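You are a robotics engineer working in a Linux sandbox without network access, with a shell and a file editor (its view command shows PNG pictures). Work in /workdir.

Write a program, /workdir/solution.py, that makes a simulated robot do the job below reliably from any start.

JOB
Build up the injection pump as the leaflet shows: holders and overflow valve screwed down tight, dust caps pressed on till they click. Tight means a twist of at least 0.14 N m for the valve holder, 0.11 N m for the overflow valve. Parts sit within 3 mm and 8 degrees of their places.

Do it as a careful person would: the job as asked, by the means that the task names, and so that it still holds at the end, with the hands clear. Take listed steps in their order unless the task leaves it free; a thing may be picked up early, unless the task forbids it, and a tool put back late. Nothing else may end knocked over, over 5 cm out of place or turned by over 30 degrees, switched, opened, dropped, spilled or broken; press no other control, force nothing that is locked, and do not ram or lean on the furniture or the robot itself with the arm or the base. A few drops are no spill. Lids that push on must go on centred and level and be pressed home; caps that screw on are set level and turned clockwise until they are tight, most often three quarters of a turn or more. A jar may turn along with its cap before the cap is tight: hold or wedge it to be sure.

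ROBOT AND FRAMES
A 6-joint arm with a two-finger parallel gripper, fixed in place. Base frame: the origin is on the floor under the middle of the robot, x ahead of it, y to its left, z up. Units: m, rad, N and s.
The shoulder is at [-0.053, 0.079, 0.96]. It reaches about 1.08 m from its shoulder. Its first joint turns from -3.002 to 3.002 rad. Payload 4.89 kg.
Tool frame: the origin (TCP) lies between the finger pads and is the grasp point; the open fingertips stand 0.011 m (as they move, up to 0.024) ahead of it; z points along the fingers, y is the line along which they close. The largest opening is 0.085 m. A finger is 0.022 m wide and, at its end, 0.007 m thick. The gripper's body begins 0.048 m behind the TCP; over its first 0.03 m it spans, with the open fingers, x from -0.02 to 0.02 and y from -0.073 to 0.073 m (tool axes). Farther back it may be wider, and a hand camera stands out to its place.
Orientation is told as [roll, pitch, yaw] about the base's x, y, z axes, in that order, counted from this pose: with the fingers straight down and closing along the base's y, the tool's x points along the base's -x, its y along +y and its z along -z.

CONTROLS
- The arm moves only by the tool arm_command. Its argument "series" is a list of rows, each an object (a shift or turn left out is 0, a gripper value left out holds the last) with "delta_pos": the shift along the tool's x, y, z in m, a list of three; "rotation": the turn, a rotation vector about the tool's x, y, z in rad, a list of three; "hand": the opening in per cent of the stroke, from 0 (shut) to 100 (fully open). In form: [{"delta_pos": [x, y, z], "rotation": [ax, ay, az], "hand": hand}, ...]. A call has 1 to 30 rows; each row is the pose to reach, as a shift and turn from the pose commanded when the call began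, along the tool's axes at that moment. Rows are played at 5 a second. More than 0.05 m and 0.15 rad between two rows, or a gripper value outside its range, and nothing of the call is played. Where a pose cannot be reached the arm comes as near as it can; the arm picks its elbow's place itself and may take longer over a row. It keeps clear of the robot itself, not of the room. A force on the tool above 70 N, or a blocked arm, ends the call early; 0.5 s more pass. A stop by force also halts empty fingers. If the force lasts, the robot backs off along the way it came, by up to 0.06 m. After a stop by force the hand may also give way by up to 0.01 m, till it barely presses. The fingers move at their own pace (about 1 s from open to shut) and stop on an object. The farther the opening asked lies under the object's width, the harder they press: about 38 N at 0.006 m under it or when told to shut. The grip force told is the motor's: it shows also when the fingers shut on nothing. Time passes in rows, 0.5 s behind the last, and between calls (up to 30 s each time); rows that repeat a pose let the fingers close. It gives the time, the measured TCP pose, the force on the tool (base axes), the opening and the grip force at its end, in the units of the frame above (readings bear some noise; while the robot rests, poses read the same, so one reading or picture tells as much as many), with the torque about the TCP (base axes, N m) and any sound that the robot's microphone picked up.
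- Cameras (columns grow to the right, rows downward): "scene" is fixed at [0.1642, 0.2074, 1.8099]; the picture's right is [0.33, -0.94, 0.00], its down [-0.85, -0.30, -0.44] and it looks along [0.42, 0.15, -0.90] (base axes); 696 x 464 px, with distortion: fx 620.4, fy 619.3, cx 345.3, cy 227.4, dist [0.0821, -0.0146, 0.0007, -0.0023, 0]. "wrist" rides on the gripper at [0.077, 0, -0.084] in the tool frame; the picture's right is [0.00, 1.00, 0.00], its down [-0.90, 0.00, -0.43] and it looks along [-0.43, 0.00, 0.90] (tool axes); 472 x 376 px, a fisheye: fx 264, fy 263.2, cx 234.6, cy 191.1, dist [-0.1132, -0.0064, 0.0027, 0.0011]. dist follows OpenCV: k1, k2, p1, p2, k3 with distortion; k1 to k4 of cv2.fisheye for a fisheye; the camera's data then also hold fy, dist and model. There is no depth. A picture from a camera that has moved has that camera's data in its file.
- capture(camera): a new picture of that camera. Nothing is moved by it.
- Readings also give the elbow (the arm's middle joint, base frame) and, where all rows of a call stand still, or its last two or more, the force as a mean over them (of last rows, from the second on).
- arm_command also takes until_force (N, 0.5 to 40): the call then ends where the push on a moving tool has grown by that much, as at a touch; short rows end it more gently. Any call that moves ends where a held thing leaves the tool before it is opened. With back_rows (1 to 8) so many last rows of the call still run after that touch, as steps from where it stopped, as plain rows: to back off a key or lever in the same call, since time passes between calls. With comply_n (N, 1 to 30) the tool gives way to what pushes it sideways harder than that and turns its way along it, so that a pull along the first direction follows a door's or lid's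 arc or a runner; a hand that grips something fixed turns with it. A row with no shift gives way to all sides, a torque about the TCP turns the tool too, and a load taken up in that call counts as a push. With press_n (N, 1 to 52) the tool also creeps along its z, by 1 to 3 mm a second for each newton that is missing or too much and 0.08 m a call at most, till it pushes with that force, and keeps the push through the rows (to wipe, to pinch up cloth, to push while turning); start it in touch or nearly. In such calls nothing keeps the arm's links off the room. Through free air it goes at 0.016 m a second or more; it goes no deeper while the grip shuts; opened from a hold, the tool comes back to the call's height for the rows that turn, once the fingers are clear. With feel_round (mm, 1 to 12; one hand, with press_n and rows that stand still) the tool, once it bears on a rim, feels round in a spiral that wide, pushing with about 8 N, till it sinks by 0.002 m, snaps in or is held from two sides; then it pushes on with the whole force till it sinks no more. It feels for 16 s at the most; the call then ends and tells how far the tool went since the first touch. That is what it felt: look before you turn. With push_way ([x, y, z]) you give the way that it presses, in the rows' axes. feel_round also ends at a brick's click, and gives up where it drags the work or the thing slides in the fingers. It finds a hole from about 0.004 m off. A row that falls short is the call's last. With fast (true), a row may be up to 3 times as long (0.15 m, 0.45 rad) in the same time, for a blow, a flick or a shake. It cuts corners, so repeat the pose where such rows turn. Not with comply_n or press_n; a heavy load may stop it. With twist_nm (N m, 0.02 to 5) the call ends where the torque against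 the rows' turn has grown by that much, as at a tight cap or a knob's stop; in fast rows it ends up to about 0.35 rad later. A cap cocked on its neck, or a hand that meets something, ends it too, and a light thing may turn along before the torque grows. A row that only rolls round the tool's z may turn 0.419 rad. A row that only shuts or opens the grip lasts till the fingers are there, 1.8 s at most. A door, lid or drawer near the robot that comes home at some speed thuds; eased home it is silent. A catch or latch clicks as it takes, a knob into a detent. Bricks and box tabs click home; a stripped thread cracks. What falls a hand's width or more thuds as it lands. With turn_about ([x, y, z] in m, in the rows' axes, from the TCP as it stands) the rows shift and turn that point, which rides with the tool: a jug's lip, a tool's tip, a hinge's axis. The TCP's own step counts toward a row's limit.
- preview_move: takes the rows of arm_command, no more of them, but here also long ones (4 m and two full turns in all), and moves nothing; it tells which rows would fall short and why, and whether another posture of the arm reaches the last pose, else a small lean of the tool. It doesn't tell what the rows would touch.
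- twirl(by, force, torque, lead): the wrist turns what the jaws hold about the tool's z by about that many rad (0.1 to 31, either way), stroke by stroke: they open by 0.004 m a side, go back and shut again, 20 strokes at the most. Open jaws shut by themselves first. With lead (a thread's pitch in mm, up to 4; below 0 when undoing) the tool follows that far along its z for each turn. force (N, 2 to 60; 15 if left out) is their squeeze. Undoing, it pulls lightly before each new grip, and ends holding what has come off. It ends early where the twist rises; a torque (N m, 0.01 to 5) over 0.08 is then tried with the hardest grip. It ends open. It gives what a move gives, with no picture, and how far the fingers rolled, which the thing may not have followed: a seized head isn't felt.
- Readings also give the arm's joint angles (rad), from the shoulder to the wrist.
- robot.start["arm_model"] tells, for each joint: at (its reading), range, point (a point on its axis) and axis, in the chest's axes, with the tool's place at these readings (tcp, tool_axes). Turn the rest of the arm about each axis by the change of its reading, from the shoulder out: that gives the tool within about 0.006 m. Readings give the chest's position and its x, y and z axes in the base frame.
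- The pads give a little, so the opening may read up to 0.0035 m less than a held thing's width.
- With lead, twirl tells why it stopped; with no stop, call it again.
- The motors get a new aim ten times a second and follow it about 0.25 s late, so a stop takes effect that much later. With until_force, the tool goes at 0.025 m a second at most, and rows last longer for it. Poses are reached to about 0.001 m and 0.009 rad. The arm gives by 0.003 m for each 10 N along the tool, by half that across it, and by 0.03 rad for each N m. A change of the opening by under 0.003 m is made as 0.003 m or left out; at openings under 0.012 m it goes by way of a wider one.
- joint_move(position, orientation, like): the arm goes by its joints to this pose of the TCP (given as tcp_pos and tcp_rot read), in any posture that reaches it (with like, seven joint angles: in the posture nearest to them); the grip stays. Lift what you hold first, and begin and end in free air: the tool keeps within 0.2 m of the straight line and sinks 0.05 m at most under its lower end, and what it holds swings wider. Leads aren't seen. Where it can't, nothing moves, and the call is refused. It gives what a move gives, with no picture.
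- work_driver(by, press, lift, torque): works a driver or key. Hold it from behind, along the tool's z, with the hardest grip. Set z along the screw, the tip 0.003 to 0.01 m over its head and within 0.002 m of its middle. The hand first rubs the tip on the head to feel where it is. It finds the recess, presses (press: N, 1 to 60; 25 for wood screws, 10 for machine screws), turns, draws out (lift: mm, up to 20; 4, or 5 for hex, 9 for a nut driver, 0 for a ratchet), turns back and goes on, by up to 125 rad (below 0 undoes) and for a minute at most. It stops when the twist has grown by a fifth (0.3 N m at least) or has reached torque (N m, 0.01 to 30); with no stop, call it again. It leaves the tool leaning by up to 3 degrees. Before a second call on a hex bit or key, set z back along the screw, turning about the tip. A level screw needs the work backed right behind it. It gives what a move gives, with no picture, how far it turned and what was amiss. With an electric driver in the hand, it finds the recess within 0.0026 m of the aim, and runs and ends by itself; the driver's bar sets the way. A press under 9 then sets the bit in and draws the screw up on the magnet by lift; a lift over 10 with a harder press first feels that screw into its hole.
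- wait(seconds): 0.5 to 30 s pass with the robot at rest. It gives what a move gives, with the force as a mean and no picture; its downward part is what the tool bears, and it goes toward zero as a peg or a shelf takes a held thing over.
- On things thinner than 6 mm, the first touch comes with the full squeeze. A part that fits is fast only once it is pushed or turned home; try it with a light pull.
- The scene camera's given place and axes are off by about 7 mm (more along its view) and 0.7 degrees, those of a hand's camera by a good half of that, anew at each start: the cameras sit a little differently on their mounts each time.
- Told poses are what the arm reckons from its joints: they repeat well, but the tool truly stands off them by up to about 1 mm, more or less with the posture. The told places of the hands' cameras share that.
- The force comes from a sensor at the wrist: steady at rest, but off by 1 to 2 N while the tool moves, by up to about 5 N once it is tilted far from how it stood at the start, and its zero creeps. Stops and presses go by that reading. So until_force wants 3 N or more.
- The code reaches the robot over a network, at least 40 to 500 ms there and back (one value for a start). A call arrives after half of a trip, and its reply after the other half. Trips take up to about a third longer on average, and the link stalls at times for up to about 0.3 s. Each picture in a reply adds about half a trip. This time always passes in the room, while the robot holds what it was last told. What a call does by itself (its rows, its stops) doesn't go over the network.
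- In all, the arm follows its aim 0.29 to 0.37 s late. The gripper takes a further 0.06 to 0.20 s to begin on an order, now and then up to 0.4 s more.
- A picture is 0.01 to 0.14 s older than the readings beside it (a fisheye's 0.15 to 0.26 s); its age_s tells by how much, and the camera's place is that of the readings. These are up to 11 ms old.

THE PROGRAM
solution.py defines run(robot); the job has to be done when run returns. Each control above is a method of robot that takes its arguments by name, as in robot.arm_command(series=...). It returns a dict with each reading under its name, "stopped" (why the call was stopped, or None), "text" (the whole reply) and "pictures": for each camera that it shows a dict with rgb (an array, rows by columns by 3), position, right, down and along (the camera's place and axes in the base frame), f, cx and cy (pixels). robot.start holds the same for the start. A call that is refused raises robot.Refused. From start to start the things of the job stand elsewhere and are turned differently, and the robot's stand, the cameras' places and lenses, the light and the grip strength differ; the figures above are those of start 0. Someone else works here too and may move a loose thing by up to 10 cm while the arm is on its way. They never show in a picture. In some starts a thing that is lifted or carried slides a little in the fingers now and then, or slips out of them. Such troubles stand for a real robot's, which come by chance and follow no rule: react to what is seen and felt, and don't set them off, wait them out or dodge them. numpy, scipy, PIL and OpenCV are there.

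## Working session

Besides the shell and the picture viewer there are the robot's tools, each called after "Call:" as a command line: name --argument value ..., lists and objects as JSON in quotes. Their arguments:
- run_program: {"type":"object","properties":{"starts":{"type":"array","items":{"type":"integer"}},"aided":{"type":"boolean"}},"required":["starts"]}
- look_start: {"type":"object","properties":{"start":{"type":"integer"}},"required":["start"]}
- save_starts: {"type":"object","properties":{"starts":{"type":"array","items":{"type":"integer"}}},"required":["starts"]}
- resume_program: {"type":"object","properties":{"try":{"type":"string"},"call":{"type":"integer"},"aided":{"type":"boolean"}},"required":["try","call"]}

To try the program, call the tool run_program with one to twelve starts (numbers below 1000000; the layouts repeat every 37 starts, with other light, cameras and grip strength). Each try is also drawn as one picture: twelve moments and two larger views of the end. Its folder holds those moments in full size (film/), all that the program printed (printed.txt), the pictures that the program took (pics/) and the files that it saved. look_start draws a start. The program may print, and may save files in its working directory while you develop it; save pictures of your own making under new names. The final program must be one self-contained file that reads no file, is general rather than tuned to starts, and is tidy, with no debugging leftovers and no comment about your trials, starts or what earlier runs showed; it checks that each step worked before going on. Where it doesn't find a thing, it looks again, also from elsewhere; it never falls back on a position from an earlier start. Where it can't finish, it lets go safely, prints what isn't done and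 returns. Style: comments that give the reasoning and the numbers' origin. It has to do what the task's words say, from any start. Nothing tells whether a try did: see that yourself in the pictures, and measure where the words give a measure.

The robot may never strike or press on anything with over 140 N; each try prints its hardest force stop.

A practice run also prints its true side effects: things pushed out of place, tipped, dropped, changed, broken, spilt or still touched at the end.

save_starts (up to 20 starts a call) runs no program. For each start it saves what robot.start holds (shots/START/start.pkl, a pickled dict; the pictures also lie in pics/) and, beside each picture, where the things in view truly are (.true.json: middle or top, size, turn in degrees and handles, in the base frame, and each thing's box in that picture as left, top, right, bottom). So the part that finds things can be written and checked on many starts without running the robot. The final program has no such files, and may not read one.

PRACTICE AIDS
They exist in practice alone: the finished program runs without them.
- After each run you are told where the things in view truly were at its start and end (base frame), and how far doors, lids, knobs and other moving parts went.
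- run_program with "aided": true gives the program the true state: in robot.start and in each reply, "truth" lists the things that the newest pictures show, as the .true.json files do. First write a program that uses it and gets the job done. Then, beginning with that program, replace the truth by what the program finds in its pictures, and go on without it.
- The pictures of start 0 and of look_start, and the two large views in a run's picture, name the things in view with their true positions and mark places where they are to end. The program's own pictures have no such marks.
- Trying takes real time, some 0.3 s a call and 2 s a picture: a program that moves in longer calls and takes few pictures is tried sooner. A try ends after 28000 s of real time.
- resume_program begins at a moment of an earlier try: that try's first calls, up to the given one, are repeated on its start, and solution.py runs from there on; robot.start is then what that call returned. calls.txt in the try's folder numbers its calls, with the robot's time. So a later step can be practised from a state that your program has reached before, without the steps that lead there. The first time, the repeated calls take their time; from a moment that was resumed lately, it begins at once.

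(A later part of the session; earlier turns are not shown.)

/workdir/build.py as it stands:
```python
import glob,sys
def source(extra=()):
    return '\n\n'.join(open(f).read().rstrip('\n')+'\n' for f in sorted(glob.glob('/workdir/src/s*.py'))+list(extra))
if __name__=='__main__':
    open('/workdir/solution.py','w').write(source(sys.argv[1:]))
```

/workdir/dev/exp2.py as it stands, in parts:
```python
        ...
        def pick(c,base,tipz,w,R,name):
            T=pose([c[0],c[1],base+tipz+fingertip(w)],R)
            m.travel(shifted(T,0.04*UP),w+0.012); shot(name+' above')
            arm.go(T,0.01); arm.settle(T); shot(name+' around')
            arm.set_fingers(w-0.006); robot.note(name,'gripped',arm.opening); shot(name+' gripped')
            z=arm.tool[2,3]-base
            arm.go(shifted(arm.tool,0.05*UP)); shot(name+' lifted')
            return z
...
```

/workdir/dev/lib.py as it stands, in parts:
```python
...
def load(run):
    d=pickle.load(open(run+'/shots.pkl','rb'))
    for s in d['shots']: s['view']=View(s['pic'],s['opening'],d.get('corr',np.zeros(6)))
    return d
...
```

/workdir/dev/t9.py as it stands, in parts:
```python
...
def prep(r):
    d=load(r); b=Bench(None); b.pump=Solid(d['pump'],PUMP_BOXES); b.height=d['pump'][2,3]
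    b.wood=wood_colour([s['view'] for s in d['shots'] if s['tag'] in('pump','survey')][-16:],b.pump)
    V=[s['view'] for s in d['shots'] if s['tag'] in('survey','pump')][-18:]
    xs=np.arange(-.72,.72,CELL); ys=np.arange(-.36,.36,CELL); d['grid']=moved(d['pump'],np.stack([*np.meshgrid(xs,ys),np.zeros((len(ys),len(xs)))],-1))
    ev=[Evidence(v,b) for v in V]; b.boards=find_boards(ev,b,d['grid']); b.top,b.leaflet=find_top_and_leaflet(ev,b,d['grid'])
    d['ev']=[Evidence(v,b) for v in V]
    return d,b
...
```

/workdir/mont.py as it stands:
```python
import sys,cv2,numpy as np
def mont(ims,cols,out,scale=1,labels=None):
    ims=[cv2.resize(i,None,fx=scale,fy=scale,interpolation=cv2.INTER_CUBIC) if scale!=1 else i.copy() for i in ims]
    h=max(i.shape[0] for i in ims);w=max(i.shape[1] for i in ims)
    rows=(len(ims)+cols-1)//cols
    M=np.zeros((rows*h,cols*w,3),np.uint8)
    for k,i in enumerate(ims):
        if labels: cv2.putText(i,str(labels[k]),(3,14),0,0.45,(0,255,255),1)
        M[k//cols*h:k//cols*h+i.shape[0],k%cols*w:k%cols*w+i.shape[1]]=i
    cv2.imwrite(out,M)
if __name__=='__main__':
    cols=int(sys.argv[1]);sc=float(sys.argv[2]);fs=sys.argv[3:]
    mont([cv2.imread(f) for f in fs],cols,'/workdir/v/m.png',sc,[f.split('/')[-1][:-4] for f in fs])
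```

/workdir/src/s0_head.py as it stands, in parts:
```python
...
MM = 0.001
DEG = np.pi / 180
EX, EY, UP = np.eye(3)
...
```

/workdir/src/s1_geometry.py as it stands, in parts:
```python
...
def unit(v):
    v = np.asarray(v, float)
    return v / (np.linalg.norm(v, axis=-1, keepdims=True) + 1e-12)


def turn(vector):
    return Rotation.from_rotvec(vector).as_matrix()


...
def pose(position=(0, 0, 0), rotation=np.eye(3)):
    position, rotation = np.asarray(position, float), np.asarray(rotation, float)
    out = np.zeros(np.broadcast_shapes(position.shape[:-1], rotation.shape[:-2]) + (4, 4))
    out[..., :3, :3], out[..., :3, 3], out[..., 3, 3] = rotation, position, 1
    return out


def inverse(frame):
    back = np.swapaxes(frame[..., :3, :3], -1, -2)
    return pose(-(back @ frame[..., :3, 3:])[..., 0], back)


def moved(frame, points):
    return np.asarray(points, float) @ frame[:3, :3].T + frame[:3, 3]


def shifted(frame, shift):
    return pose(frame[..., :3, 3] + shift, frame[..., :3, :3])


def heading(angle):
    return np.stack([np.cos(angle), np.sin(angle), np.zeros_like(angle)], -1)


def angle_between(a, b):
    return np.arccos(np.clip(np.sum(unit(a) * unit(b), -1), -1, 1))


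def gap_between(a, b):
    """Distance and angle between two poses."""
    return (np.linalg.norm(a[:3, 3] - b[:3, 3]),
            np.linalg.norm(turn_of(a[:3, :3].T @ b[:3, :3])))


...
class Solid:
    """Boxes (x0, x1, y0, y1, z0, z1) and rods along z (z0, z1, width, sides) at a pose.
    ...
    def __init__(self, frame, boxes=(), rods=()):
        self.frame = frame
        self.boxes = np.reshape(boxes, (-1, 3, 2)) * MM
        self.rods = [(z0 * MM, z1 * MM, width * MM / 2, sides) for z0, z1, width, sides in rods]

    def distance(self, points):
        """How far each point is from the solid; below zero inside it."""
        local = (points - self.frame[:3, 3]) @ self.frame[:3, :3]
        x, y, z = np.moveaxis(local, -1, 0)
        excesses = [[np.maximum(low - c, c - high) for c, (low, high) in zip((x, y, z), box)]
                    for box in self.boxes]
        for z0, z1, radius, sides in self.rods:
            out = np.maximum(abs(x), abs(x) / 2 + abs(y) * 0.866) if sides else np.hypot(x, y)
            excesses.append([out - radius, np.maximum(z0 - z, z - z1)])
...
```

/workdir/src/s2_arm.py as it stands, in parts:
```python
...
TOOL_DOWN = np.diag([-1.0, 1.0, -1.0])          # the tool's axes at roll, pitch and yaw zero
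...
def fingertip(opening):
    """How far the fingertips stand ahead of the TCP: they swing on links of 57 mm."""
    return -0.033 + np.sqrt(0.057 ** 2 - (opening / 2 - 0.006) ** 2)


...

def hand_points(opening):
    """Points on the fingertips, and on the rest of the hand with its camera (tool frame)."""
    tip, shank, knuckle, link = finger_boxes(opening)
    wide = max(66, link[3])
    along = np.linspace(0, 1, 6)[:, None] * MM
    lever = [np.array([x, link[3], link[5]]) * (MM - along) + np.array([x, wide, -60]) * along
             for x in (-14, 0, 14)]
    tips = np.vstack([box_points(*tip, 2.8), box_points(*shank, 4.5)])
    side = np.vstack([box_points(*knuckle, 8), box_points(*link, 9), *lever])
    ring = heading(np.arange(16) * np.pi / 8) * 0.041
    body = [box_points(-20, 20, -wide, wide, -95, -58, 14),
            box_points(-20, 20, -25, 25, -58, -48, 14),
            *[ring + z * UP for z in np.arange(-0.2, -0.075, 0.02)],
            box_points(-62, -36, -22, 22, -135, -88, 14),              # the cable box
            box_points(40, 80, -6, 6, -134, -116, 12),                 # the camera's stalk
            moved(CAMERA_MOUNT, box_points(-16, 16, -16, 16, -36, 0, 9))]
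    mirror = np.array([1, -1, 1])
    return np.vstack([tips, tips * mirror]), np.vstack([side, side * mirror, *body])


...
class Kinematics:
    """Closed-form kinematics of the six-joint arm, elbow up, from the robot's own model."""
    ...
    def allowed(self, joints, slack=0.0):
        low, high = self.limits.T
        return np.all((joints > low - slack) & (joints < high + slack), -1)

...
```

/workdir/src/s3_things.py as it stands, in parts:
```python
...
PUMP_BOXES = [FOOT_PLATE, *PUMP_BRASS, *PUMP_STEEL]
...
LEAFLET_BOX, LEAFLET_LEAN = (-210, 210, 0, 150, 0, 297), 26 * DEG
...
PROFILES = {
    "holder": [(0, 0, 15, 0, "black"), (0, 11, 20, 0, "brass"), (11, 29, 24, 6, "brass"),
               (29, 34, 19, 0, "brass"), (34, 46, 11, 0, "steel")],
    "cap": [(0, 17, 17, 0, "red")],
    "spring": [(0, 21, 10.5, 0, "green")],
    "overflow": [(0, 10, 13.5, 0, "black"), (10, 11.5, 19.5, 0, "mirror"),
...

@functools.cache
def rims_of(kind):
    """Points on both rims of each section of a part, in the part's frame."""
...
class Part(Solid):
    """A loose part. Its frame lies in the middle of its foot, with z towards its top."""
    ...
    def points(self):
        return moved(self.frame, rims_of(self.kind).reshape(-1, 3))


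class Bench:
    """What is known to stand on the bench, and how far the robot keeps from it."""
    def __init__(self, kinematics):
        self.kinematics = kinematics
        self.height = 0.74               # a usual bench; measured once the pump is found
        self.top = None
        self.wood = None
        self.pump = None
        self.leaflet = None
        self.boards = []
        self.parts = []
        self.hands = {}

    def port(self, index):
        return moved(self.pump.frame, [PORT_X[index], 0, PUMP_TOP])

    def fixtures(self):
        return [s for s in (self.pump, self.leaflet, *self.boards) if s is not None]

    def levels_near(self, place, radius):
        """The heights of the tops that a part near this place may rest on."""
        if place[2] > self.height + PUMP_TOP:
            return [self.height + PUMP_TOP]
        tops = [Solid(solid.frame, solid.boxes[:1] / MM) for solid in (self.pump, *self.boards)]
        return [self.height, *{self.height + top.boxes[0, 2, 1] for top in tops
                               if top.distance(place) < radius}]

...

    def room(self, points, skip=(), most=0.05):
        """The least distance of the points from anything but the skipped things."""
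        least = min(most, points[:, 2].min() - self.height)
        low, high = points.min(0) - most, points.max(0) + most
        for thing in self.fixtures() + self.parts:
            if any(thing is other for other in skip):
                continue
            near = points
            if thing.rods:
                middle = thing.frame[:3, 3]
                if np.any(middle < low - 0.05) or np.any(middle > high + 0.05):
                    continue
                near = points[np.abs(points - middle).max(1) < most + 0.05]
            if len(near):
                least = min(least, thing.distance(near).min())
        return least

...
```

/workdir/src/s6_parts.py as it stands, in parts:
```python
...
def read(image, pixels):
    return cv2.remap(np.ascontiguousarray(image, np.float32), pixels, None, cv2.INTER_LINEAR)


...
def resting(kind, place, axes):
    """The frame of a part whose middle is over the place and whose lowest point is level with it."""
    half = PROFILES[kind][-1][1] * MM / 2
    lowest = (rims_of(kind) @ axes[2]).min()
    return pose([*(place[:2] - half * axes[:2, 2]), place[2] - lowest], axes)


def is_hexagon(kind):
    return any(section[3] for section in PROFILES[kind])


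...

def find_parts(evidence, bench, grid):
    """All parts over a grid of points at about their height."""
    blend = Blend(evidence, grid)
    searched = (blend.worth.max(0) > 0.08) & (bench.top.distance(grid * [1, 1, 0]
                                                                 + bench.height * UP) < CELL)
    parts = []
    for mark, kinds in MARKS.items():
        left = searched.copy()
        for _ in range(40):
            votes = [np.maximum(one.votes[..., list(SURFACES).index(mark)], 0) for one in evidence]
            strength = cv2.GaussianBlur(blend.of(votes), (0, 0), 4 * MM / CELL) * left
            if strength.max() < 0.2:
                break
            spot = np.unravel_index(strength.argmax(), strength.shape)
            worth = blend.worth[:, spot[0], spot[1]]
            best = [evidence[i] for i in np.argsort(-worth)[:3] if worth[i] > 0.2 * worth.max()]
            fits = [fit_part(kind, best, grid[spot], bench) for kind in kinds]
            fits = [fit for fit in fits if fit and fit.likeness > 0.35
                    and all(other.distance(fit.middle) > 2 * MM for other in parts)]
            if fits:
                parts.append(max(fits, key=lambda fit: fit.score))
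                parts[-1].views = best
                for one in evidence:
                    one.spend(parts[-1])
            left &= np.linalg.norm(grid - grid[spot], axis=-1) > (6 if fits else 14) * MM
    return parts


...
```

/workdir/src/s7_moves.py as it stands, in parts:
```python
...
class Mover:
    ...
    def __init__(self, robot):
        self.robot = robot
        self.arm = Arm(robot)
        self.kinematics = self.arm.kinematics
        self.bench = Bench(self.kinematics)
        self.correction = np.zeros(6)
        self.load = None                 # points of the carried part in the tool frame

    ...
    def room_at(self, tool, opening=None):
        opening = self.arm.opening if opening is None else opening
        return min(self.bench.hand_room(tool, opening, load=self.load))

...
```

View /workdir/start0/pics/000_scene.png

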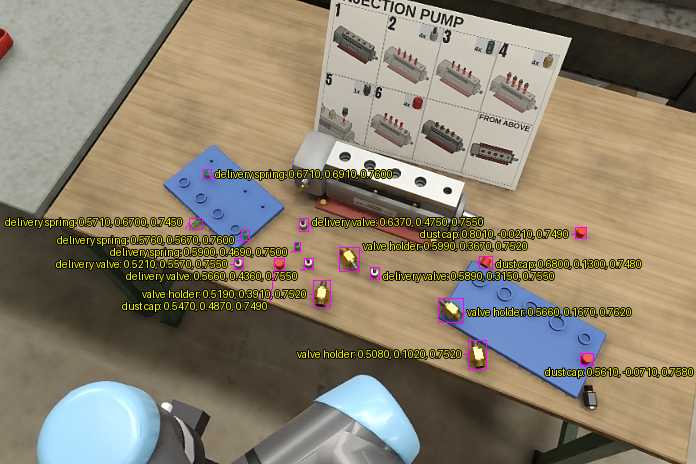

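```bash
cd /workdir && grep -h touch runs/007_start*/printed.txt | awk '{printf "%s:%.1f ", $2,$3}'; echo; ls runs/008_start0 runs/008_start0/pics | head -30; cat runs/008_start0/pics/$(ls runs/008_start0/pics | grep json | sed -n 5p) | head -c 900; echo; ls shots/24 shots/24/pics; python3 - <<'E'
import pickle,json
d=pickle.load(open('/workdir/shots/24/start.pkl','rb'))
print(d['arm_model']['range'])
t=json.load(open('/workdir/shots/24/pics/000_scene.true.json'))
print(type(t)); 
for x in (t if isinstance(t,list) else t.get('things',t)): print(x)
E
grep -n "snap" runs/008_start0/log.txt | cut -c1-700 | head -3; sed -n '/^138 /,/^139 /p' runs/008_start0/log.txt | cut -c1-300
```

```text
0:24.0 0.04:22.7 0:24.3 0.04:22.9 0:24.4 0.04:23.1 0:24.5 0.04:22.9 0:24.4 0.04:22.9 0:24.0 0.04:22.8 0:24.0 0.04:22.9 0:23.8 0.04:22.7 0:23.7 0.04:22.4 0:24.1 0.04:22.9 0:24.2 0.04:22.8 0:24.5 0.04:23.1 
runs/008_start0:
calls.txt
film
film.png
log.txt
pics
printed.txt
shots.pkl
solution.py

runs/008_start0/pics:
000_scene.json
000_scene.png
000_wrist.json
000_wrist.png
002_wrist.json
002_wrist.png
005_wrist.json
005_wrist.png
007_wrist.json
007_wrist.png
010_wrist.json
010_wrist.png
012_wrist.json
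012_wrist.png
015_wrist.json
015_wrist.png
017_wrist.json
017_wrist.png
020_wrist.json
{"position": [0.6345, 0.2815, 1.1087], "right": [-0.4403, 0.8978, 0.005], "down": [0.8126, 0.3962, 0.4275], "along": [0.3818, 0.1922, -0.904], "f": 264.0, "cx": 234.6, "cy": 191.1, "fy": 263.2, "dist": [-0.1132, -0.0064, 0.0027, 0.0011], "model": "fisheye", "age_s": 0.172}
shots/24:
pics
start.pkl

shots/24/pics:
000_scene.json
000_scene.png
000_scene.true.json
000_wrist.json
000_wrist.png
000_wrist.true.json
[[-2.96706, 2.96706], [-1.65806, 1.95477], [0.0, 0.0], [0.03491, 2.86234], [-1.15192, 4.76475], [-2.96706, 2.96706], [-3.05433, 3.05433]]
<class 'dict'>
{'name': 'delivery valve', 'centre': [0.638, 0.301, 0.755], 'size': [0.015, 0.015, 0.03], 'yaw': 74.0, 'tilt': 0, 'foot_top_z': [0.74, 0.77], 'box': [250, 276, 259, 292]}
{'name': 'delivery spring', 'centre': [0.904, 0.527, 0.75], 'size': [0.011, 0.01, 0.021], 'yaw': -5.0, 'tilt': 0, 'foot_top_z': [0.74, 0.761], 'box': [247, 213, 252, 223]}
{'name': 'delivery valve', 'centre': [0.898, 0.409, 0.755], 'size': [0.015, 0.015, 0.03], 'yaw': 75.0, 'tilt': 0, 'foot_top_z': [0.74, 0.77], 'box': [286, 219, 292, 233]}
{'name': 'delivery spring', 'centre': [0.772, 0.204, 0.75], 'size': [0.011, 0.01, 0.021], 'yaw': 107.0, 'tilt': 0, 'foot_top_z': [0.74, 0.761], 'box': [335, 263, 341, 275]}
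{'name': 'delivery valve', 'centre': [0.68, 0.131, 0.755], 'size': [0.015, 0.015, 0.03], 'yaw': 135.0, 'tilt': 0, 'foot_top_z': [0.74, 0.77], 'box': [344, 289, 352, 307]}
{'name': 'delivery spring', 'centre': [0.65, 0.251, 0.75], 'size': [0.011, 0.01, 0.021], 'yaw': -62.0, 'tilt': 0, 'foot_top_z': [0.74, 0.761], 'box': [278, 283, 285, 296]}
{'name': 'delivery valve', 'centre': [0.778, 0.546, 0.755], 'size': [0.015, 0.015, 0.03], 'yaw': -175.0, 'tilt': 0, 'foot_top_z': [0.74, 0.77], 'box': [202, 225, 210, 239]}
{'name': 'delivery spring', 'centre': [0.629, 0.164, 0.75], 'size': [0.011, 0.01, 0.021], 'yaw': -114.0, 'tilt': 0, 'foot_top_z': [0.74, 0.761], 'box': [313, 300, 319, 314]}
{'name': 'valve holder', 'centre': [0.575, 0.11, 0.752], 'size': [0.028, 0.024, 0.046], 'yaw': -10.0, 'tilt': 90, 'foot_top_z': [0.74, 0.764], 'box': [312, 319, 340, 339]}
{'name': 'dust cap', 'centre': [0.722, 0.135, 0.749], 'size': [0.017, 0.017, 0.017], 'yaw': -164.0, 'tilt': 0, 'foot_top_z': [0.74, 0.757], 'box': [353, 284, 362, 296]}
{'name': 'valve holder', 'centre': [0.648, -0.099, 0.762], 'size': [0.028, 0.024, 0.046], 'yaw': -179.0, 'tilt': 90, 'foot_top_z': [0.75, 0.774], 'box': [456, 330, 489, 351]}
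{'name': 'dust cap', 'centre': [0.635, 0.058, 0.749], 'size': [0.017, 0.017, 0.017], 'yaw': 81.0, 'tilt': 0, 'foot_top_z': [0.74, 0.757], 'box': [368, 316, 379, 329]}
{'name': 'valve holder', 'centre': [0.728, -0.236, 0.752], 'size': [0.028, 0.024, 0.046], 'yaw': 13.0, 'tilt': 90, 'foot_top_z': [0.74, 0.764], 'box': [561, 336, 596, 357]}
{'name': 'dust cap', 'centre': [0.619, 0.052, 0.748], 'size': [0.017, 0.017, 0.017], 'yaw': -100.0, 'tilt': 180, 'foot_top_z': [0.74, 0.757], 'box': [367, 321, 378, 336]}
{'name': 'valve holder', 'centre': [0.527, -0.137, 0.752], 'size': [0.028, 0.024, 0.046], 'yaw': 130.0, 'tilt': 90, 'foot_top_z': [0.74, 0.764], 'box': [459, 387, 486, 420]}
{'name': 'dust cap', 'centre': [0.685, 0.024, 0.749], 'size': [0.017, 0.017, 0.017], 'yaw': 67.0, 'tilt': 0, 'foot_top_z': [0.74, 0.757], 'box': [400, 308, 411, 322]}
232:159 [459 8.7] arm_command {'series': (30, None), 'until_force': 20} -> stopped=stopped in row 14: the force on the tool changed by as much as was asked; the commanded pose now lies on the row's line, as far along as the tool got clock=329.4 tcp_pos=[0.7435, 0.4286, 0.9098] tcp_rot=[-0.005, 0.003, 1.548] contact_force=[0.1, -0.5, 2.8] torque=[0.12, -0.09, 0.04] opening=0.0167 gripper_force=27.9 heard=snap stopped in row 14=the force on the tool changed by as much as was asked; the commanded pose now lies on the row's line, as far along as the tool got
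245:heard: snap
138 [313 70.0] twirl {'by': 12, 'force': 15, 'torque': 0.2, 'lead': 1.5} -> clock=244.9 tcp_pos=[0.7435, 0.4276, 0.8919] tcp_rot=[0.009, -0.01, -1.028] contact_force=[0.2, -0.7, 0.0] mean force=[-0.14, -0.5, 0.21] torque=[0.08, 0.01, 0.02] opening=0.0372 gripper_force=0.0 fingers rolled=12.008 strok
# clock: 244.9
tcp_pos: [0.7435, 0.4276, 0.8919]
tcp_rot: [0.009, -0.01, -1.028]
contact_force: [0.2, -0.7, 0.0]
mean force: [-0.14, -0.5, 0.21]
torque: [0.08, 0.01, 0.02]
opening: 0.0372
gripper_force: 0.0
joint angles: [0.394, 0.841, 0.0, 1.016, 1.868, 1.58, 1.422]
elbow: [0.3498, 0.1281, 1.243]
chest position: [0.0, -0.0001, 0.9599]
chest axes: [[1.0, 0.0, 0.0], [0.0, 1.0, 0.0], [0.0, 0.0, 1.0]]
fingers rolled: 12.008
strokes: 5 [-71.4   0.1 152.2]
139 [314 1.7] capture {'camera': 'wrist'} -> shot 48
```

```bash
cd /workdir && cp -r src src_bak1 && python3 - <<'E'
import re
def sub(f,a,b,n=1):
    s=open(f).read(); assert s.count(a)>=1,(f,a); open(f,'w').write(s.replace(a,b) if n==0 else s.replace(a,b,n))
sub('src/s2_arm.py','return -0.033 + np.sqrt','return -0.0325 + np.sqrt')
sub('src/s1_geometry.py','''        self.rods = [(z0 * MM, z1 * MM, width * MM / 2, sides) for z0, z1, width, sides in rods]
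''','''        self.rods = [(z0 * MM, z1 * MM, width * MM / 2, sides) for z0, z1, width, sides in rods]
        around = [[(-1.16 * r, 1.16 * r)] * 2 + [(z0, z1)] for z0, z1, r, _ in self.rods]
        every = np.array([*self.boxes, *around])
        self.low, self.high = every[..., 0].min(0), every[..., 1].max(0)

    def near(self, points, margin):
        """Which of the points lie within the margin of the box round the whole solid."""
        local = (points - self.frame[:3, 3]) @ self.frame[:3, :3]
        return np.all((local > self.low - margin) & (local < self.high + margin), -1)
''')
s=open('src/s3_things.py').read()
i=s.index('    def room(self, points')
s=s[:i]+'''    def room(self, points, skip=None, most=0.03):
        """The least distance of each set of points from anything but the skipped part."""
        least = np.minimum(most, points[..., 2] - self.height)
        low, high = (pick(points.reshape(-1, 3), 0) for pick in (np.min, np.max))
        for thing in self.fixtures() + self.parts:
            if thing is not skip and thing.near((low + high) / 2,
                                                most + np.linalg.norm(high - low) / 2):
                near = thing.near(points, most)
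                least[near] = np.minimum(least[near], thing.distance(points[near]))
        return least.min(-1)

    def body_room(self, tool, opening):
        """Room round the robot without its fingertips; below zero for a pose out of reach."""
        joints = self.kinematics.joints(tool)
        if not self.kinematics.allowed(joints, slack=0.05):
            return -1.0
        body = moved(tool, hand_points(round(opening, 3))[1])
        balls = self.kinematics.balls(joints)
        own = np.linalg.norm(body[::5, None] - balls[:8], axis=-1).min() - 0.06
        return min(self.room(body), self.room(balls, most=0.09) - 0.06, own)

    def hand_room(self, tool, opening, load=None, skip=None):
        """Room round the whole robot with what it carries."""
        tips = hand_points(round(opening, 3))[0]
        if load is not None:
            tips = np.vstack([tips, load.points()])
        return min(self.room(moved(tool, tips), skip), self.body_room(tool, opening))
'''
s=s.replace("        self.hands = {}\n","")
open('src/s3_things.py','w').write(s)
sub('src/s2_arm.py','def hand_points(opening):','@functools.cache\ndef hand_points(opening):')
sub('src/s7_moves.py','return min(self.bench.hand_room(tool, opening, load=self.load))','return self.bench.hand_room(tool, opening, self.load)')
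sub('src/s7_moves.py','# points of the carried part in the tool frame','# the carried part, with its frame in the tool\'s frame')
E
cat > src/s8_grips.py <<'E'
# ---------------------------------------------------------------------------------------------
# Choosing grips. Only an upright part, taken from straight above, goes to the pump. Any other is
# first stood on a free spot of the bench; if no grip allows that, it is laid down there.
# ---------------------------------------------------------------------------------------------

# For mounting: the width between the pads, and how high over the part's foot the fingertips may
# be. They have to stay above the pump when the part is in, so a valve is held by its stem.
MOUNTING_GRIPS = {"valve": (6.6, (22, 23.5)), "spring": (10.5, (8, 11, 14)),
                  "holder": (24, (14,)), "overflow": (19, (15,)), "cap": (17, (5, 8))}
STEEPEST = 66 * DEG      # at a greater lean the gripper's body meets the bench


class Grip:
    """A tool pose on a part. up is the direction in the tool's frame that is to point up when
    the part is put down; a grip for mounting has none."""

    def __init__(self, part, tool, width, up):
        self.part, self.tool, self.width, self.up = part, tool, width, up
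        self.opening, self.way_out = width, UP
        self.held = Part(part.kind, inverse(tool) @ part.frame)


def widest_section(kind):
    z0, z1, width, sides, _ = max(PROFILES[kind], key=lambda row: row[2] * (row[1] - row[0]))
    return z0 * MM, z1 * MM, width * MM, sides


def mounting_options(part):
    """Options are (cost, tool axes, width, fingertip places, their extra costs, up)."""
    width, heights = MOUNTING_GRIPS[part.kind]
    hexagon = is_hexagon(part.kind)
    aside, height = np.reshape(np.meshgrid([0] if hexagon else [0, -3, 3, -6, 6], heights), (2, -1))
    extra = abs(aside) / 5 + (height - heights[0]) / 6
    for spin in np.arange(30, 390, 60 if hexagon else 15) * DEG:
        axes = part.frame[:3, :3] @ turn(spin * UP) @ TOOL_DOWN
        places = part.frame[:3, 3] + (aside[:, None] * axes[:, 0] + height[:, None] * UP) * MM
        yield 0.0, axes, width * MM, places, extra, None


def pad_places(axes, middle):
    """Fingertip places round a point: the point's offsets across the pad and from its end."""
    across, deep = np.reshape(np.meshgrid(np.arange(-10, 10.1, 2.5), np.arange(-4, 17)), (2, -1))
    return middle + (deep[:, None] * axes[:, 2] - across[:, None] * axes[:, 0]) * MM, across, deep


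def level_with(axis):
    """Up, in the tool's frame, when that axis lies level and the tool is as steep as can be."""
    return unit(axis * axis[2] - UP)


def side_options(part, stand):
    """Grips across the part's widest section, from any slant."""
    z0, z1, width, sides = widest_section(part.kind)
    first = 0 if sides else np.arctan2(*part.frame[2, 1::-1])     # with the pads side by side
    along = np.linspace(z0 - z1, z1 - z0, 41) / 2
    for number, slant in itertools.product(range(12), np.arange(-172.5, 181, 7.5) * DEG):
        axes = (part.frame[:3, :3] @ turn((first + number * 30 * DEG) * UP) @ turn(slant * EY)
                @ TOOL_DOWN)
        axis, lean = part.axis @ axes, angle_between(axes[:, 2], -UP)
        up = axis if stand else level_with(axis)
        if stand and part.kind == "spring" and up[2] > 0:         # either end may be its foot
            up = -up
        new_lean = angle_between(up, -UP)
        if max(lean, new_lean) > STEEPEST or abs(axes[2, 1]) > 0.55:
            continue
        # The pads touch the part along a line, of which 4 mm must lie 1 mm inside their edges.
        places, across, deep = pad_places(axes, moved(part.frame, (z0 + z1) / 2 * UP))
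        on_pad = ((abs(across[:, None] + along * axis[0] / MM) < 10)
                  & (deep[:, None] - along * axis[2] / MM > 1))
        length = on_pad.mean(1) * (z1 - z0) / MM
        extra = (np.maximum(11 - length, 0) ** 2 / 10 + np.maximum(4 - deep, 0) / 8
                 + abs(across) / 12 + deep / 40)
        corners = bool(sides) and number % 2 == 0
        cost = lean ** 2 + new_lean ** 2 + 0.3 * corners + 2 * abs(axes[2, 1])
        yield (cost, axes, width / 0.866 if corners else width, places[length > 4],
               extra[length > 4], up)


def end_options(part):
    """Grips on both end faces, for a part that lies hard against something."""
    for flip, roll in itertools.product((90, -90), np.arange(0, 360, 10)):
        axes = part.frame[:3, :3] @ turn(roll * DEG * UP) @ turn(flip * DEG * EX)
        lean = angle_between(axes[:, 2], -UP)
        if lean < STEEPEST and abs(axes[2, 1]) < 0.55:
            places, across, deep = pad_places(axes, part.middle)
            good = (abs(across) < 8) & (deep > 1.5)
            extra = abs(across) / 6 + np.maximum(6 - deep, 0) / 3
            yield lean ** 2, axes, part.length, places[good], extra[good], -UP


def squeeze_cost(room):
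    """Fingertips like 3 mm of room, the sum of the errors of eye and arm; they need 1 mm."""
    return np.where(room < MM, np.inf, 0.8 * np.maximum(3 - room / MM, 0) ** 2)


def cheapest_grip(bench, part, options, failures):
    """The option and fingertip place that cost least, with the room round the hand counted in.

    The bench and the boards are known better than the parts and may be touched lightly, so the
    fingertips count as 1.5 mm higher than they are.
    """
    least, found = np.inf, None
    for cost, axes, width, places, extra, up in sorted(options, key=lambda option: option[0]):
        if cost >= least:
            break
        tools = pose(places - fingertip(width) * axes[:, 2], axes)
        joints = bench.kinematics.joints(tools)
        shut, body = hand_points(round(width, 3))
        extra = extra + squeeze_cost(tools[:, 2, 3] + (shut @ axes[2]).min() - bench.height + 1.5 * MM)
        extra += 0.15 * np.abs(np.nan_to_num(joints[:, 5]))
        if up is not None:
            # When the part is put down it has to reach the bench before the hand does.
            foot = ((part.points() - tools[:, None, :3, 3]) @ axes @ up).min(1)
            extra += squeeze_cost((shut @ up).min() - foot + 2 * MM)
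            extra += squeeze_cost(((body @ up).min() - foot) / 4)
        for failure in failures:
            extra += 3 * ((np.linalg.norm(tools[:, :3, 3] - failure[:3, 3], axis=1) < 0.02)
                          * (gap_between(pose(rotation=axes), failure)[1] < 0.3))
        good = bench.kinematics.allowed(joints) & (cost + extra < least)
        tools, extra = tools[good], extra[good]
        for gap, surcharge in ((6 * MM, 0), (4 * MM, 0.5), (2.5 * MM, 1.5)):
            if not np.any(cost + surcharge + extra < least):
                break
            tips = np.vstack([shut[::3], hand_points(round(width + 2 * gap, 3))[0]]) @ axes.T
            totals = cost + surcharge + extra + squeeze_cost(
                bench.room(tools[:, None, :3, 3] + tips + 1.5 * MM * UP, part, most=4 * MM))
            best = totals.argmin()
            if totals[best] < least:
                grip = Grip(part, tools[best], width, up)
                grip.opening = width + 2 * gap
                total = totals[best] + way_out_cost(bench, grip)
                if total < least:
                    least, found = total, grip
    if found: found.cost = least
    return found


def way_out_cost(bench, grip):
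    """Choose the way to and from the part: straight up if that is free, else along the fingers."""
    room = bench.body_room(grip.tool, grip.opening)
    tips = hand_points(round(grip.opening, 3))[0]
    for way in (UP, unit(UP - grip.tool[:3, 2]), -grip.tool[:3, 2]) * int(room > 3 * MM):
        path = [shifted(grip.tool, way * back) for back in np.array([6, 14, 24, 35, 50]) * MM]
        if all(bench.room(moved(tool, tips), grip.part) > MM
               and bench.body_room(tool, grip.opening) > 3 * MM for tool in path):
            grip.way_out = way
            return squeeze_cost(room / 4)
    return np.inf


def choose_grip(bench, part, failures):
    """The grip that brings the part nearest to being mounted, or None."""
    upright = part.axis[2] > 0.999
    return (upright and cheapest_grip(bench, part, mounting_options(part), failures)
            or cheapest_grip(bench, part, side_options(part, stand=True), failures)
            or cheapest_grip(bench, part, [*side_options(part, stand=False), *end_options(part)],
                             failures))


def free_spots(bench, near):
    """Bare spots of the bench within easy reach from above, the roomy and near ones first."""
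    ticks = np.arange(-0.6, 0.6, 0.015)
    spots = moved(bench.pump.frame, np.stack(np.meshgrid(ticks, ticks, 0), -1).reshape(-1, 3))
    reach = np.linalg.norm((spots - bench.kinematics.base)[:, :2], axis=1)
    edge = np.min([bench.top.distance(spots + 0.05 * way) for way in
                   heading(np.arange(4) * np.pi / 2)] , 0)
    spots = spots[(reach > 0.42) & (reach < 0.82) & bench.top.near(spots * [1, 1, 0] + bench.height * UP, 1e-6)]
    return spots
E
```

```text
(no output)
```

```bash
cd /workdir && python3 - <<'E'
s=open('src/s8_grips.py').read()
i=s.index('def free_spots')
s=s[:i]+'''def free_spots(bench, near):
    """Bare spots of the bench within easy reach from above, the roomy and near ones first."""
    (left, front, _), (right, _, _) = bench.top.low + 0.06, bench.top.high - 0.06
    ticks = np.meshgrid(np.arange(left, right, 0.02), np.arange(front, 0.04, 0.02), 0)
    spots = moved(bench.pump.frame, np.stack(ticks, -1).reshape(-1, 3))
    room = np.min([thing.distance(spots + 5 * MM * UP)
                   for thing in bench.fixtures() + bench.parts], 0)
    reach = np.linalg.norm((spots - bench.kinematics.base)[:, :2], axis=1)
    cost = (np.linalg.norm(spots - near, axis=1) + 12 * np.maximum(0.05 - room, 0)
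            + 3 * np.maximum(reach - 0.76, 0))
    good = (room > 0.028) & (reach > 0.42) & (reach < 0.86)
    return spots[good][np.argsort(cost[good])]


def resting_place(bench, held, up, opening, now):
    """A tool pose that sets the held part on a free spot, with up pointing up; or None."""
    hinge = np.cross(up, -UP)
    level = turn(np.pi * EX) @ turn(unit(hinge) * angle_between(up, -UP))
    turns = turn(np.arange(24)[:, None] * 15 * DEG * UP) @ level
    tips, body = hand_points(round(opening, 3))
    foot = (held.points() @ up).min()
    enough = min(12 * MM, (body @ up).min() - foot - MM)
    near = (now[:3, 3] + bench.port(2)) / 2
    for spot in free_spots(bench, near)[:150]:
        tools = pose(spot - turns @ (held.middle + (foot - held.middle @ up) * up), turns)
        joints = bench.kinematics.joints(tools)
        way = np.abs(joints - bench.kinematics.joints(now))[:, 3:].sum(1) + np.abs(joints[:, 5])
        from_above = pose(spot + 0.03 * UP, bench.pump.frame[:3, :3] @ turn(np.pi / 2 * UP) @ TOOL_DOWN)
        if bench.room(moved(from_above, body)) < 10 * MM:
            continue
        for tool in tools[np.argsort(np.where(bench.kinematics.allowed(joints), way, np.inf))]:
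            if (bench.body_room(tool, opening) > enough
                    and bench.body_room(shifted(tool, 0.05 * UP), opening) > enough
                    and bench.room(moved(tool, tips) + 6 * MM * UP) > 4 * MM):
                return tool
    return None
'''
open('src/s8_grips.py','w').write(s)
E
cat > dev/t14.py <<'E'
exec(open('/workdir/dev/t9.py').read().split("if __name__")[0])
# survey -> cache benches
out={}
for r in sorted(glob.glob('runs/00[67]_start*'))[int(sys.argv[1])::2]:
    d,b=prep(r); b.parts=find_parts(d['ev'],b,d['grid']+0.014*UP)
    out[r]=dict(start=d['start'],pump=b.pump.frame,boards=[(B.frame,B.boxes/MM) for B in b.boards],top=b.top.boxes/MM,leaflet=b.leaflet.frame,parts=[(p.kind,p.frame) for p in b.parts],wood=b.wood)
pickle.dump(out,open('/workdir/dev/benches%s.pkl'%sys.argv[1],'wb'))
E
export OMP_NUM_THREADS=1 OPENBLAS_NUM_THREADS=1; (python3 dev/t14.py 0 & python3 dev/t14.py 1; wait) 2>&1 | tail; ls dev/*.pkl
```

```text
dev/benches0.pkl
dev/benches1.pkl
```

```bash
cd /workdir && python3 - <<'E'
s=open('src/s6_parts.py').read()
s=s.replace('''def find_parts(evidence, bench, grid):''','''def squared(part, bench):
    """A part that stands nearly upright on a top stands exactly upright, and exactly on it."""
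    frame = part.frame
    if part.axis[2] < 0 and len(PROFILES[part.kind]) == 1:
        frame = turned_over(part).frame
    levels = np.array(bench.levels_near(part.middle, 8 * MM))
    level = levels[np.abs(levels - part.points()[:, 2].min()).argmin()]
    if abs(frame[2, 2]) > 0.985 and abs(level - part.points()[:, 2].min()) < 3 * MM:
        axis = np.sign(frame[2, 2]) * UP
        across = unit(frame[:3, 0] * [1, 1, 0])
        frame = resting(part.kind, [*part.middle[:2], level],
                        np.column_stack([across, np.cross(axis, across), axis]))
    return Part(part.kind, frame)


def turned_over(part):
    return Part(part.kind, part.frame @ pose(part.length * UP, turn(np.pi * EX)))


def find_parts(evidence, bench, grid):''')
s=s.replace('''                parts.append(max(fits, key=lambda fit: fit.score))
                parts[-1].views = best
''','''                parts.append(squared(max(fits, key=lambda fit: fit.score), bench))
''')
open('src/s6_parts.py','w').write(s)
E
cat > dev/t15.py <<'E'
exec(open('/workdir/dev/lib.py').read())
D={}
for k in '01': D.update(pickle.load(open('/workdir/dev/benches%s.pkl'%k,'rb')))
def bench_of(d):
    b=Bench(Kinematics(d['start'])); b.pump=Solid(d['pump'],PUMP_BOXES); b.height=d['pump'][2,3]
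    b.boards=[Solid(f,x) for f,x in d['boards']]; b.top=Solid(d['pump'],d['top']); b.leaflet=Solid(d['leaflet'],[LEAFLET_BOX]); b.wood=d['wood']
    b.parts=[squared(Part(k,f),b) for k,f in d['parts']]
    return b
if __name__=='__main__':
  for r in sorted(D)[int(sys.argv[1])::2]:
    b=bench_of(D[r]); txt=[]; t0=time.time()
    for kind in ('valve','spring','holder','overflow','cap'):
        for p in [p for p in b.parts if p.kind==kind]:
            t=time.time(); g=choose_grip(b,p,[]); t=time.time()-t
            tilt=angle_between(p.axis,UP)/DEG
            if g is None: txt.append(f'{kind[0]}{tilt:.0f}:NONE({t:.0f}s)')
            elif g.up is None:
                if g.cost>1: txt.append(f'{kind[0]}:D{g.cost:.1f}')
            else:
                rp=resting_place(b,g.held,g.up,g.width+0.01,g.tool)
                mode='S' if abs(g.held.axis@g.up)>0.9 else 'E' if g.width==p.length and kind!='cap' else 'L'
                txt.append(f'{kind[0]}{tilt:.0f}:{mode}{g.cost:.1f}/{angle_between(g.tool[:3,2],-UP)/DEG:.0f}{"u" if g.tool[2,0]>0 else "d"}{angle_between(g.up,-UP)/DEG:.0f}'+('' if rp is not None else '!NOSPOT'))
            b.parts.remove(p)
    print(r[9:],f'{time.time()-t0:.0f}s',' '.join(txt))
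E
export OMP_NUM_THREADS=1 OPENBLAS_NUM_THREADS=1; (python3 dev/t15.py 0 >/tmp/o0 2>&1 & python3 dev/t15.py 1 >/tmp/o1 2>&1; wait); cat /tmp/o0 /tmp/o1
```

```text
start1 3s v0:S0.2/8d8 s0:S0.2/8d8 h90:E0.0/0u0 h90:S1.8/45u45 h90:E0.2/0d0 h90:S3.0/60u30 o90:S2.1/45u45 c90:L0.2/15d15 c90:S8.4/53u38 c90:S4.2/30d60
start0 1s s90:S6.3/53u38 s0:S0.2/8d8 h90:S1.7/45u45 h90:S1.7/45d45 h90:S2.1/45u45 h90:S1.7/45u45 o90:S3.8/53u38 c90:L0.9/0d0
start11 4s h90:S1.8/45u45 h90:E3.6/50u0 h90:E0.2/20d0 h90:S2.2/45d45 o76:S1.7/39u38 c90:S3.8/30d60
start15 2s v0:S0.9/15d15 v90:L0.5/8d8 h90:S1.8/45u45 h90:S1.8/38d53 h90:E0.0/0u0 h90:E0.6/30d0 o128:L0.7/23u15
start2 8s s0:S0.4/15d15 h111:S5.1/59u53 h90:S1.8/38d53 h90:S3.6/52u45 h90:L6.5/30d30 o90:S2.0/30d60
start4 4s v0:S0.1/8d8 s0:NONE(1s) s0:S0.2/15d15 s0:S0.2/8d8 h90:S1.7/45u45 h90:E0.2/0d0 h90:S2.1/45u45 h90:S1.9/45u45 o114:L0.5/9u15
start8 3s v90:E2.2/10d0 s0:S0.2/8d8 h90:S1.8/38d53 h90:S5.3/38u53 h90:S2.1/45d45 h90:S1.7/45u45 o90:S2.1/45u45 c90:L0.5/15d15
start5 2s s0:S2.0/45u45 s0:S0.4/23d23 h81:S2.1/44u38 h90:E0.2/0u0 h90:S1.9/38d53 h90:S4.5/38u53 o90:E0.2/10d0
start10 1s v90:L0.2/0d0 h90:S2.1/38d53 h90:S2.2/30d60 h90:S1.8/45u45 h90:S1.7/45u45 o90:S2.0/30d60
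start13 3s v90:L0.2/0d0 s0:S0.4/15u15 h90:S1.9/45u45 h90:S1.7/45u45 h90:S1.9/45u45 h90:S1.7/38d53 o90:E4.9/20d0
start16 2s h114:L0.7/9d15 h90:S1.9/38d53 h90:L0.6/0d0 h90:S1.8/38d53 o90:S2.2/38u53
start3 2s v0:S0.3/15d15 v0:S0.1/8d8 h90:S1.7/38d53 h90:E0.1/0u0 h90:S1.7/45u45 h90:E0.4/30d0 o90:S2.1/45u45
start7 9s v0:S0.6/15u15 v0:S0.4/15d15 h90:S1.8/45u45 h90:L1.3/23d23 h90:S3.4/30d60 h90:S1.6/45u45 o90:S2.9/30d60 c:D2.3
start9 4s v0:S1.1/30d30 s0:NONE(1s) h90:S1.7/45u45 h90:S1.8/45u45 h90:S5.5/47d53 h90:E0.8/30d0 o90:S2.2/45u45
```

```bash
cd /workdir && cat > dev/t16.py <<'E'
exec(open('/workdir/dev/t15.py').read().split("if __name__")[0])
for r in sorted(D):
    b=bench_of(D[r])
    for p in b.parts:
        if p.axis[2]>0.999 and cheapest_grip(b,p,mounting_options(p),[]) is None:
            loc=moved(inverse(b.pump.frame),p.frame[:3,3])*1000
            print(r[9:],p.kind,'r=%.3f'%np.linalg.norm((p.middle-b.kinematics.base)[:2]),loc.round(0),'near',[(t.kind if t.rods else len(t.boxes),round(t.distance(p.points()).min()*1000,1).item()) for t in b.fixtures()+b.parts if t is not p and t.distance(p.points()).min()<0.025])
E
python3 dev/t16.py
```

```text
start1 spring r=0.941 [-372.    2.    0.] near []
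start1 valve r=0.923 [-466. -143.    0.] near []
start5 spring r=1.049 [-359.  -49.    0.] near []
start5 spring r=1.002 [-297.  -56.   10.] near [(9, -0.1)]
start0 spring r=0.923 [-333.  -78.   10.] near [(9, 0.4)]
start13 spring r=0.860 [-200.   11.    0.] near []
start15 valve r=0.955 [-349.   74.    0.] near [(9, 11.7), ('valve', 20.9)]
start2 spring r=0.672 [-185.   -8.    0.] near [(13, 18.1)]
start3 valve r=0.958 [-431.  -42.    0.] near []
start3 valve r=0.928 [-281.   61.    0.] near []
start4 spring r=1.059 [-250.   59.    0.] near []
start4 spring r=0.792 [ 61. -81.   0.] near [(13, 15.0)]
start4 spring r=0.935 [-294. -129.   10.] near [(9, -0.2)]
start4 valve r=0.949 [-402. -222.    0.] near []
start7 valve r=0.798 [-185.    1.    0.] near [(13, 16.0)]
start7 valve r=0.704 [118. -61.  10.] near [(13, -0.7), (6, 20.8)]
start8 spring r=0.658 [-54. -89.   0.] near [(13, 22.3), ('cap', 24.0)]
start9 spring r=1.021 [-217.   67.    0.] near []
start9 valve r=1.025 [-448. -123.    0.] near []
```

```bash
cd /workdir && cat > dev/t17.py <<'E'
exec(open('/workdir/dev/t15.py').read().split("if __name__")[0])
for r,rr in (('runs/007_start4',1.059),('runs/007_start9',1.021)):
    b=bench_of(D[r]); K=b.kinematics; print(K.base,K.upper,K.fore,K.knuckle,K.tool,K.offset,b.height)
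    p=[p for p in b.parts if abs(np.linalg.norm((p.middle-K.base)[:2])-rr)<0.001][0]
    print('leaflet',moved(inverse(b.pump.frame),b.leaflet.frame[:3,3]),b.leaflet.distance(p.middle))
    for cost,axes,w,places,extra,up in side_options(p,True):
        T=pose(places[extra.argmin()]-fingertip(w)*axes[:,2],axes); j=K.joints(T)
        if not np.isnan(j).any():
            body=moved(T,hand_points(0.022)[1])
            print(round(angle_between(axes[:,2],-UP)/DEG),'u' if axes[2,0]>0 else 'd',j.round(2),K.allowed(j),'%.0f'%(b.body_room(T,0.022)*1000),[round(t.distance(body).min()*1000) for t in b.fixtures()],[round(t.distance(K.balls(j)).min()*1000-60) for t in b.fixtures()])
E
python3 dev/t17.py | head -70
```

```text
[ 0.0601 -0.0001  0.96  ] 0.42496438549221416 0.3919721704316923 0.10001531755838251 0.24199241020658663 0.13402188749357777 0.7400556660001965
leaflet [-0.1075  0.1741  0.    ] 0.10622242162719432
60 d [0.31 1.61 0.34 2.98 1.84 0.16] True -21 [1, 133, -5, 308] [34, 263, -13, 113]
53 d [0.31 1.57 0.34 2.8  1.81 0.19] True -5 [3, 130, -5, 312] [37, 263, 21, 129]
45 d [0.3  1.57 0.23 2.57 1.78 0.21] False -1000 [4, 126, 5, 318] [27, 263, 52, 144]
60 d [ 0.17  1.53  0.53  3.07  1.27 -0.18] True -26 [-26, 109, -3, 246] [9, 238, 6, 44]
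53 d [ 0.18  1.48  0.52  2.89  1.3  -0.21] True -20 [-20, 107, -5, 264] [9, 241, 31, 71]
45 d [ 0.19  1.48  0.43  2.67  1.34 -0.24] True -15 [-15, 105, 11, 265] [6, 244, 61, 103]
38 d [ 0.2   1.54  0.21  2.38  1.37 -0.26] False -1000 [-14, 102, 27, 270] [10, 244, 89, 130]
45 u [ 0.3   1.57  0.23  2.57  1.78 -2.93] False -1000 [4, 126, 34, 318] [27, 263, 52, 144]
53 u [ 0.31  1.57  0.34  2.8   1.81 -2.95] True 3 [3, 130, 17, 312] [37, 263, 21, 129]
60 u [ 0.31  1.61  0.34  2.98  1.84 -2.98] False -21 [1, 133, 1, 308] [34, 263, -13, 113]
38 u [0.2  1.54 0.21 2.38 1.37 2.88] False -1000 [-16, 102, 54, 293] [10, 244, 89, 130]
45 u [0.19 1.48 0.43 2.67 1.34 2.9 ] True -17 [-17, 105, 39, 281] [6, 244, 61, 103]
53 u [0.18 1.48 0.52 2.89 1.3  2.93] True -20 [-20, 107, 25, 264] [9, 241, 31, 71]
60 u [0.17 1.53 0.53 3.07 1.27 2.96] True -26 [-26, 109, 11, 246] [9, 238, 6, 44]
[ 0.0601 -0.0001  0.96  ] 0.4250157235269536 0.39199973212577177 0.1000407568413048 0.2419823524509245 0.1340057889066821 0.7402867888755129
leaflet [0.0262 0.1119 0.    ] 0.06671860210858452
60 d [0.62 1.55 0.47 2.97 2.1  0.34] True -20 [-7, 94, -5, 302] [25, 203, -8, 139]
53 d [0.61 1.48 0.5  2.81 2.04 0.4 ] True -8 [-8, 91, -5, 304] [23, 206, 24, 152]
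45 d [0.59 1.46 0.47 2.62 1.98 0.44] True -8 [-8, 87, 5, 306] [20, 209, 57, 167]
38 d [0.58 1.47 0.36 2.4  1.91 0.48] True -9 [-9, 83, 23, 309] [22, 208, 89, 177]
60 d [ 0.48  1.41  0.8   3.26  1.53 -0.02] True -29 [-29, 74, -5, 253] [23, 187, 20, 61]
53 d [ 0.48  1.36  0.8   3.07  1.54 -0.03] True -30 [-30, 72, -1, 266] [25, 190, 42, 82]
45 d [ 0.48  1.34  0.75  2.87  1.54 -0.03] True -31 [-31, 69, 7, 267] [20, 195, 68, 108]
38 d [ 0.48  1.34  0.65  2.64  1.55 -0.03] True -24 [-24, 66, 24, 271] [19, 195, 95, 137]
30 d [ 0.49  1.39  0.47  2.38  1.55 -0.03] True -15 [-15, 62, 41, 278] [25, 192, 122, 166]
60 d [ 0.34  1.43  0.72  3.08  0.98 -0.4 ] True -31 [-31, 46, 40, 194] [-19, 137, 98, -4]
53 d [ 0.36  1.38  0.72  2.89  1.04 -0.46] True -31 [-31, 48, 49, 216] [-14, 150, 104, 36]
45 d [ 0.38  1.36  0.68  2.7   1.11 -0.51] True -29 [-29, 49, 57, 217] [-12, 159, 114, 74]
38 d [ 0.39  1.37  0.57  2.48  1.19 -0.55] True -31 [-31, 47, 66, 224] [-1, 162, 128, 112]
30 d [ 0.41  1.42  0.37  2.23  1.27 -0.57] True -31 [-31, 45, 74, 234] [20, 157, 144, 149]
60 d [ 0.27  1.66  0.11  2.21  0.58 -1.07] False -1000 [-31, 8, 68, 204] [-62, 57, 151, 41]
53 d [ 0.29  1.64  0.08  2.07  0.71 -1.12] False -1000 [-29, 13, 71, 223] [-43, 69, 154, 72]
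38 u [ 0.58  1.47  0.36  2.4   1.91 -2.67] True -9 [-9, 83, 51, 309] [22, 208, 89, 177]
45 u [ 0.59  1.46  0.47  2.62  1.98 -2.7 ] True -8 [-8, 87, 35, 306] [20, 209, 57, 167]
53 u [ 0.61  1.48  0.5   2.81  2.04 -2.74] True -8 [-8, 91, 19, 304] [23, 206, 24, 152]
60 u [ 0.62  1.55  0.47  2.97  2.1  -2.8 ] True -18 [-7, 94, 6, 302] [25, 203, -8, 139]
30 u [0.49 1.39 0.47 2.38 1.55 3.11] False -1000 [-15, 62, 69, 299] [25, 192, 122, 166]
38 u [0.48 1.34 0.65 2.64 1.55 3.11] False -1000 [-24, 66, 53, 287] [19, 195, 95, 137]
45 u [0.48 1.34 0.75 2.87 1.54 3.11] False -1000 [-31, 69, 36, 277] [20, 195, 68, 108]
53 u [0.48 1.36 0.8  3.07 1.54 3.12] False -1000 [-30, 72, 21, 269] [25, 190, 42, 82]
60 u [0.48 1.41 0.8  3.26 1.53 3.12] False -1000 [-29, 74, 7, 253] [23, 187, 20, 61]
30 u [0.41 1.42 0.37 2.23 1.27 2.57] True -29 [-29, 45, 74, 272] [20, 157, 144, 149]
38 u [0.39 1.37 0.57 2.48 1.19 2.6 ] True -32 [-32, 47, 66, 255] [-1, 162, 128, 112]
45 u [0.38 1.36 0.68 2.7  1.11 2.63] True -32 [-32, 49, 57, 239] [-12, 159, 114, 74]
53 u [0.36 1.38 0.72 2.89 1.04 2.68] True -31 [-31, 48, 49, 216] [-14, 150, 104, 36]
60 u [0.34 1.43 0.72 3.08 0.98 2.74] True -31 [-31, 46, 40, 194] [-19, 137, 98, -4]
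53 u [0.29 1.64 0.08 2.07 0.71 2.03] False -1000 [-29, 13, 71, 224] [-43, 69, 154, 72]
60 u [0.27 1.66 0.11 2.21 0.58 2.07] False -1000 [-31, 8, 68, 204] [-62, 57, 151, 41]
```

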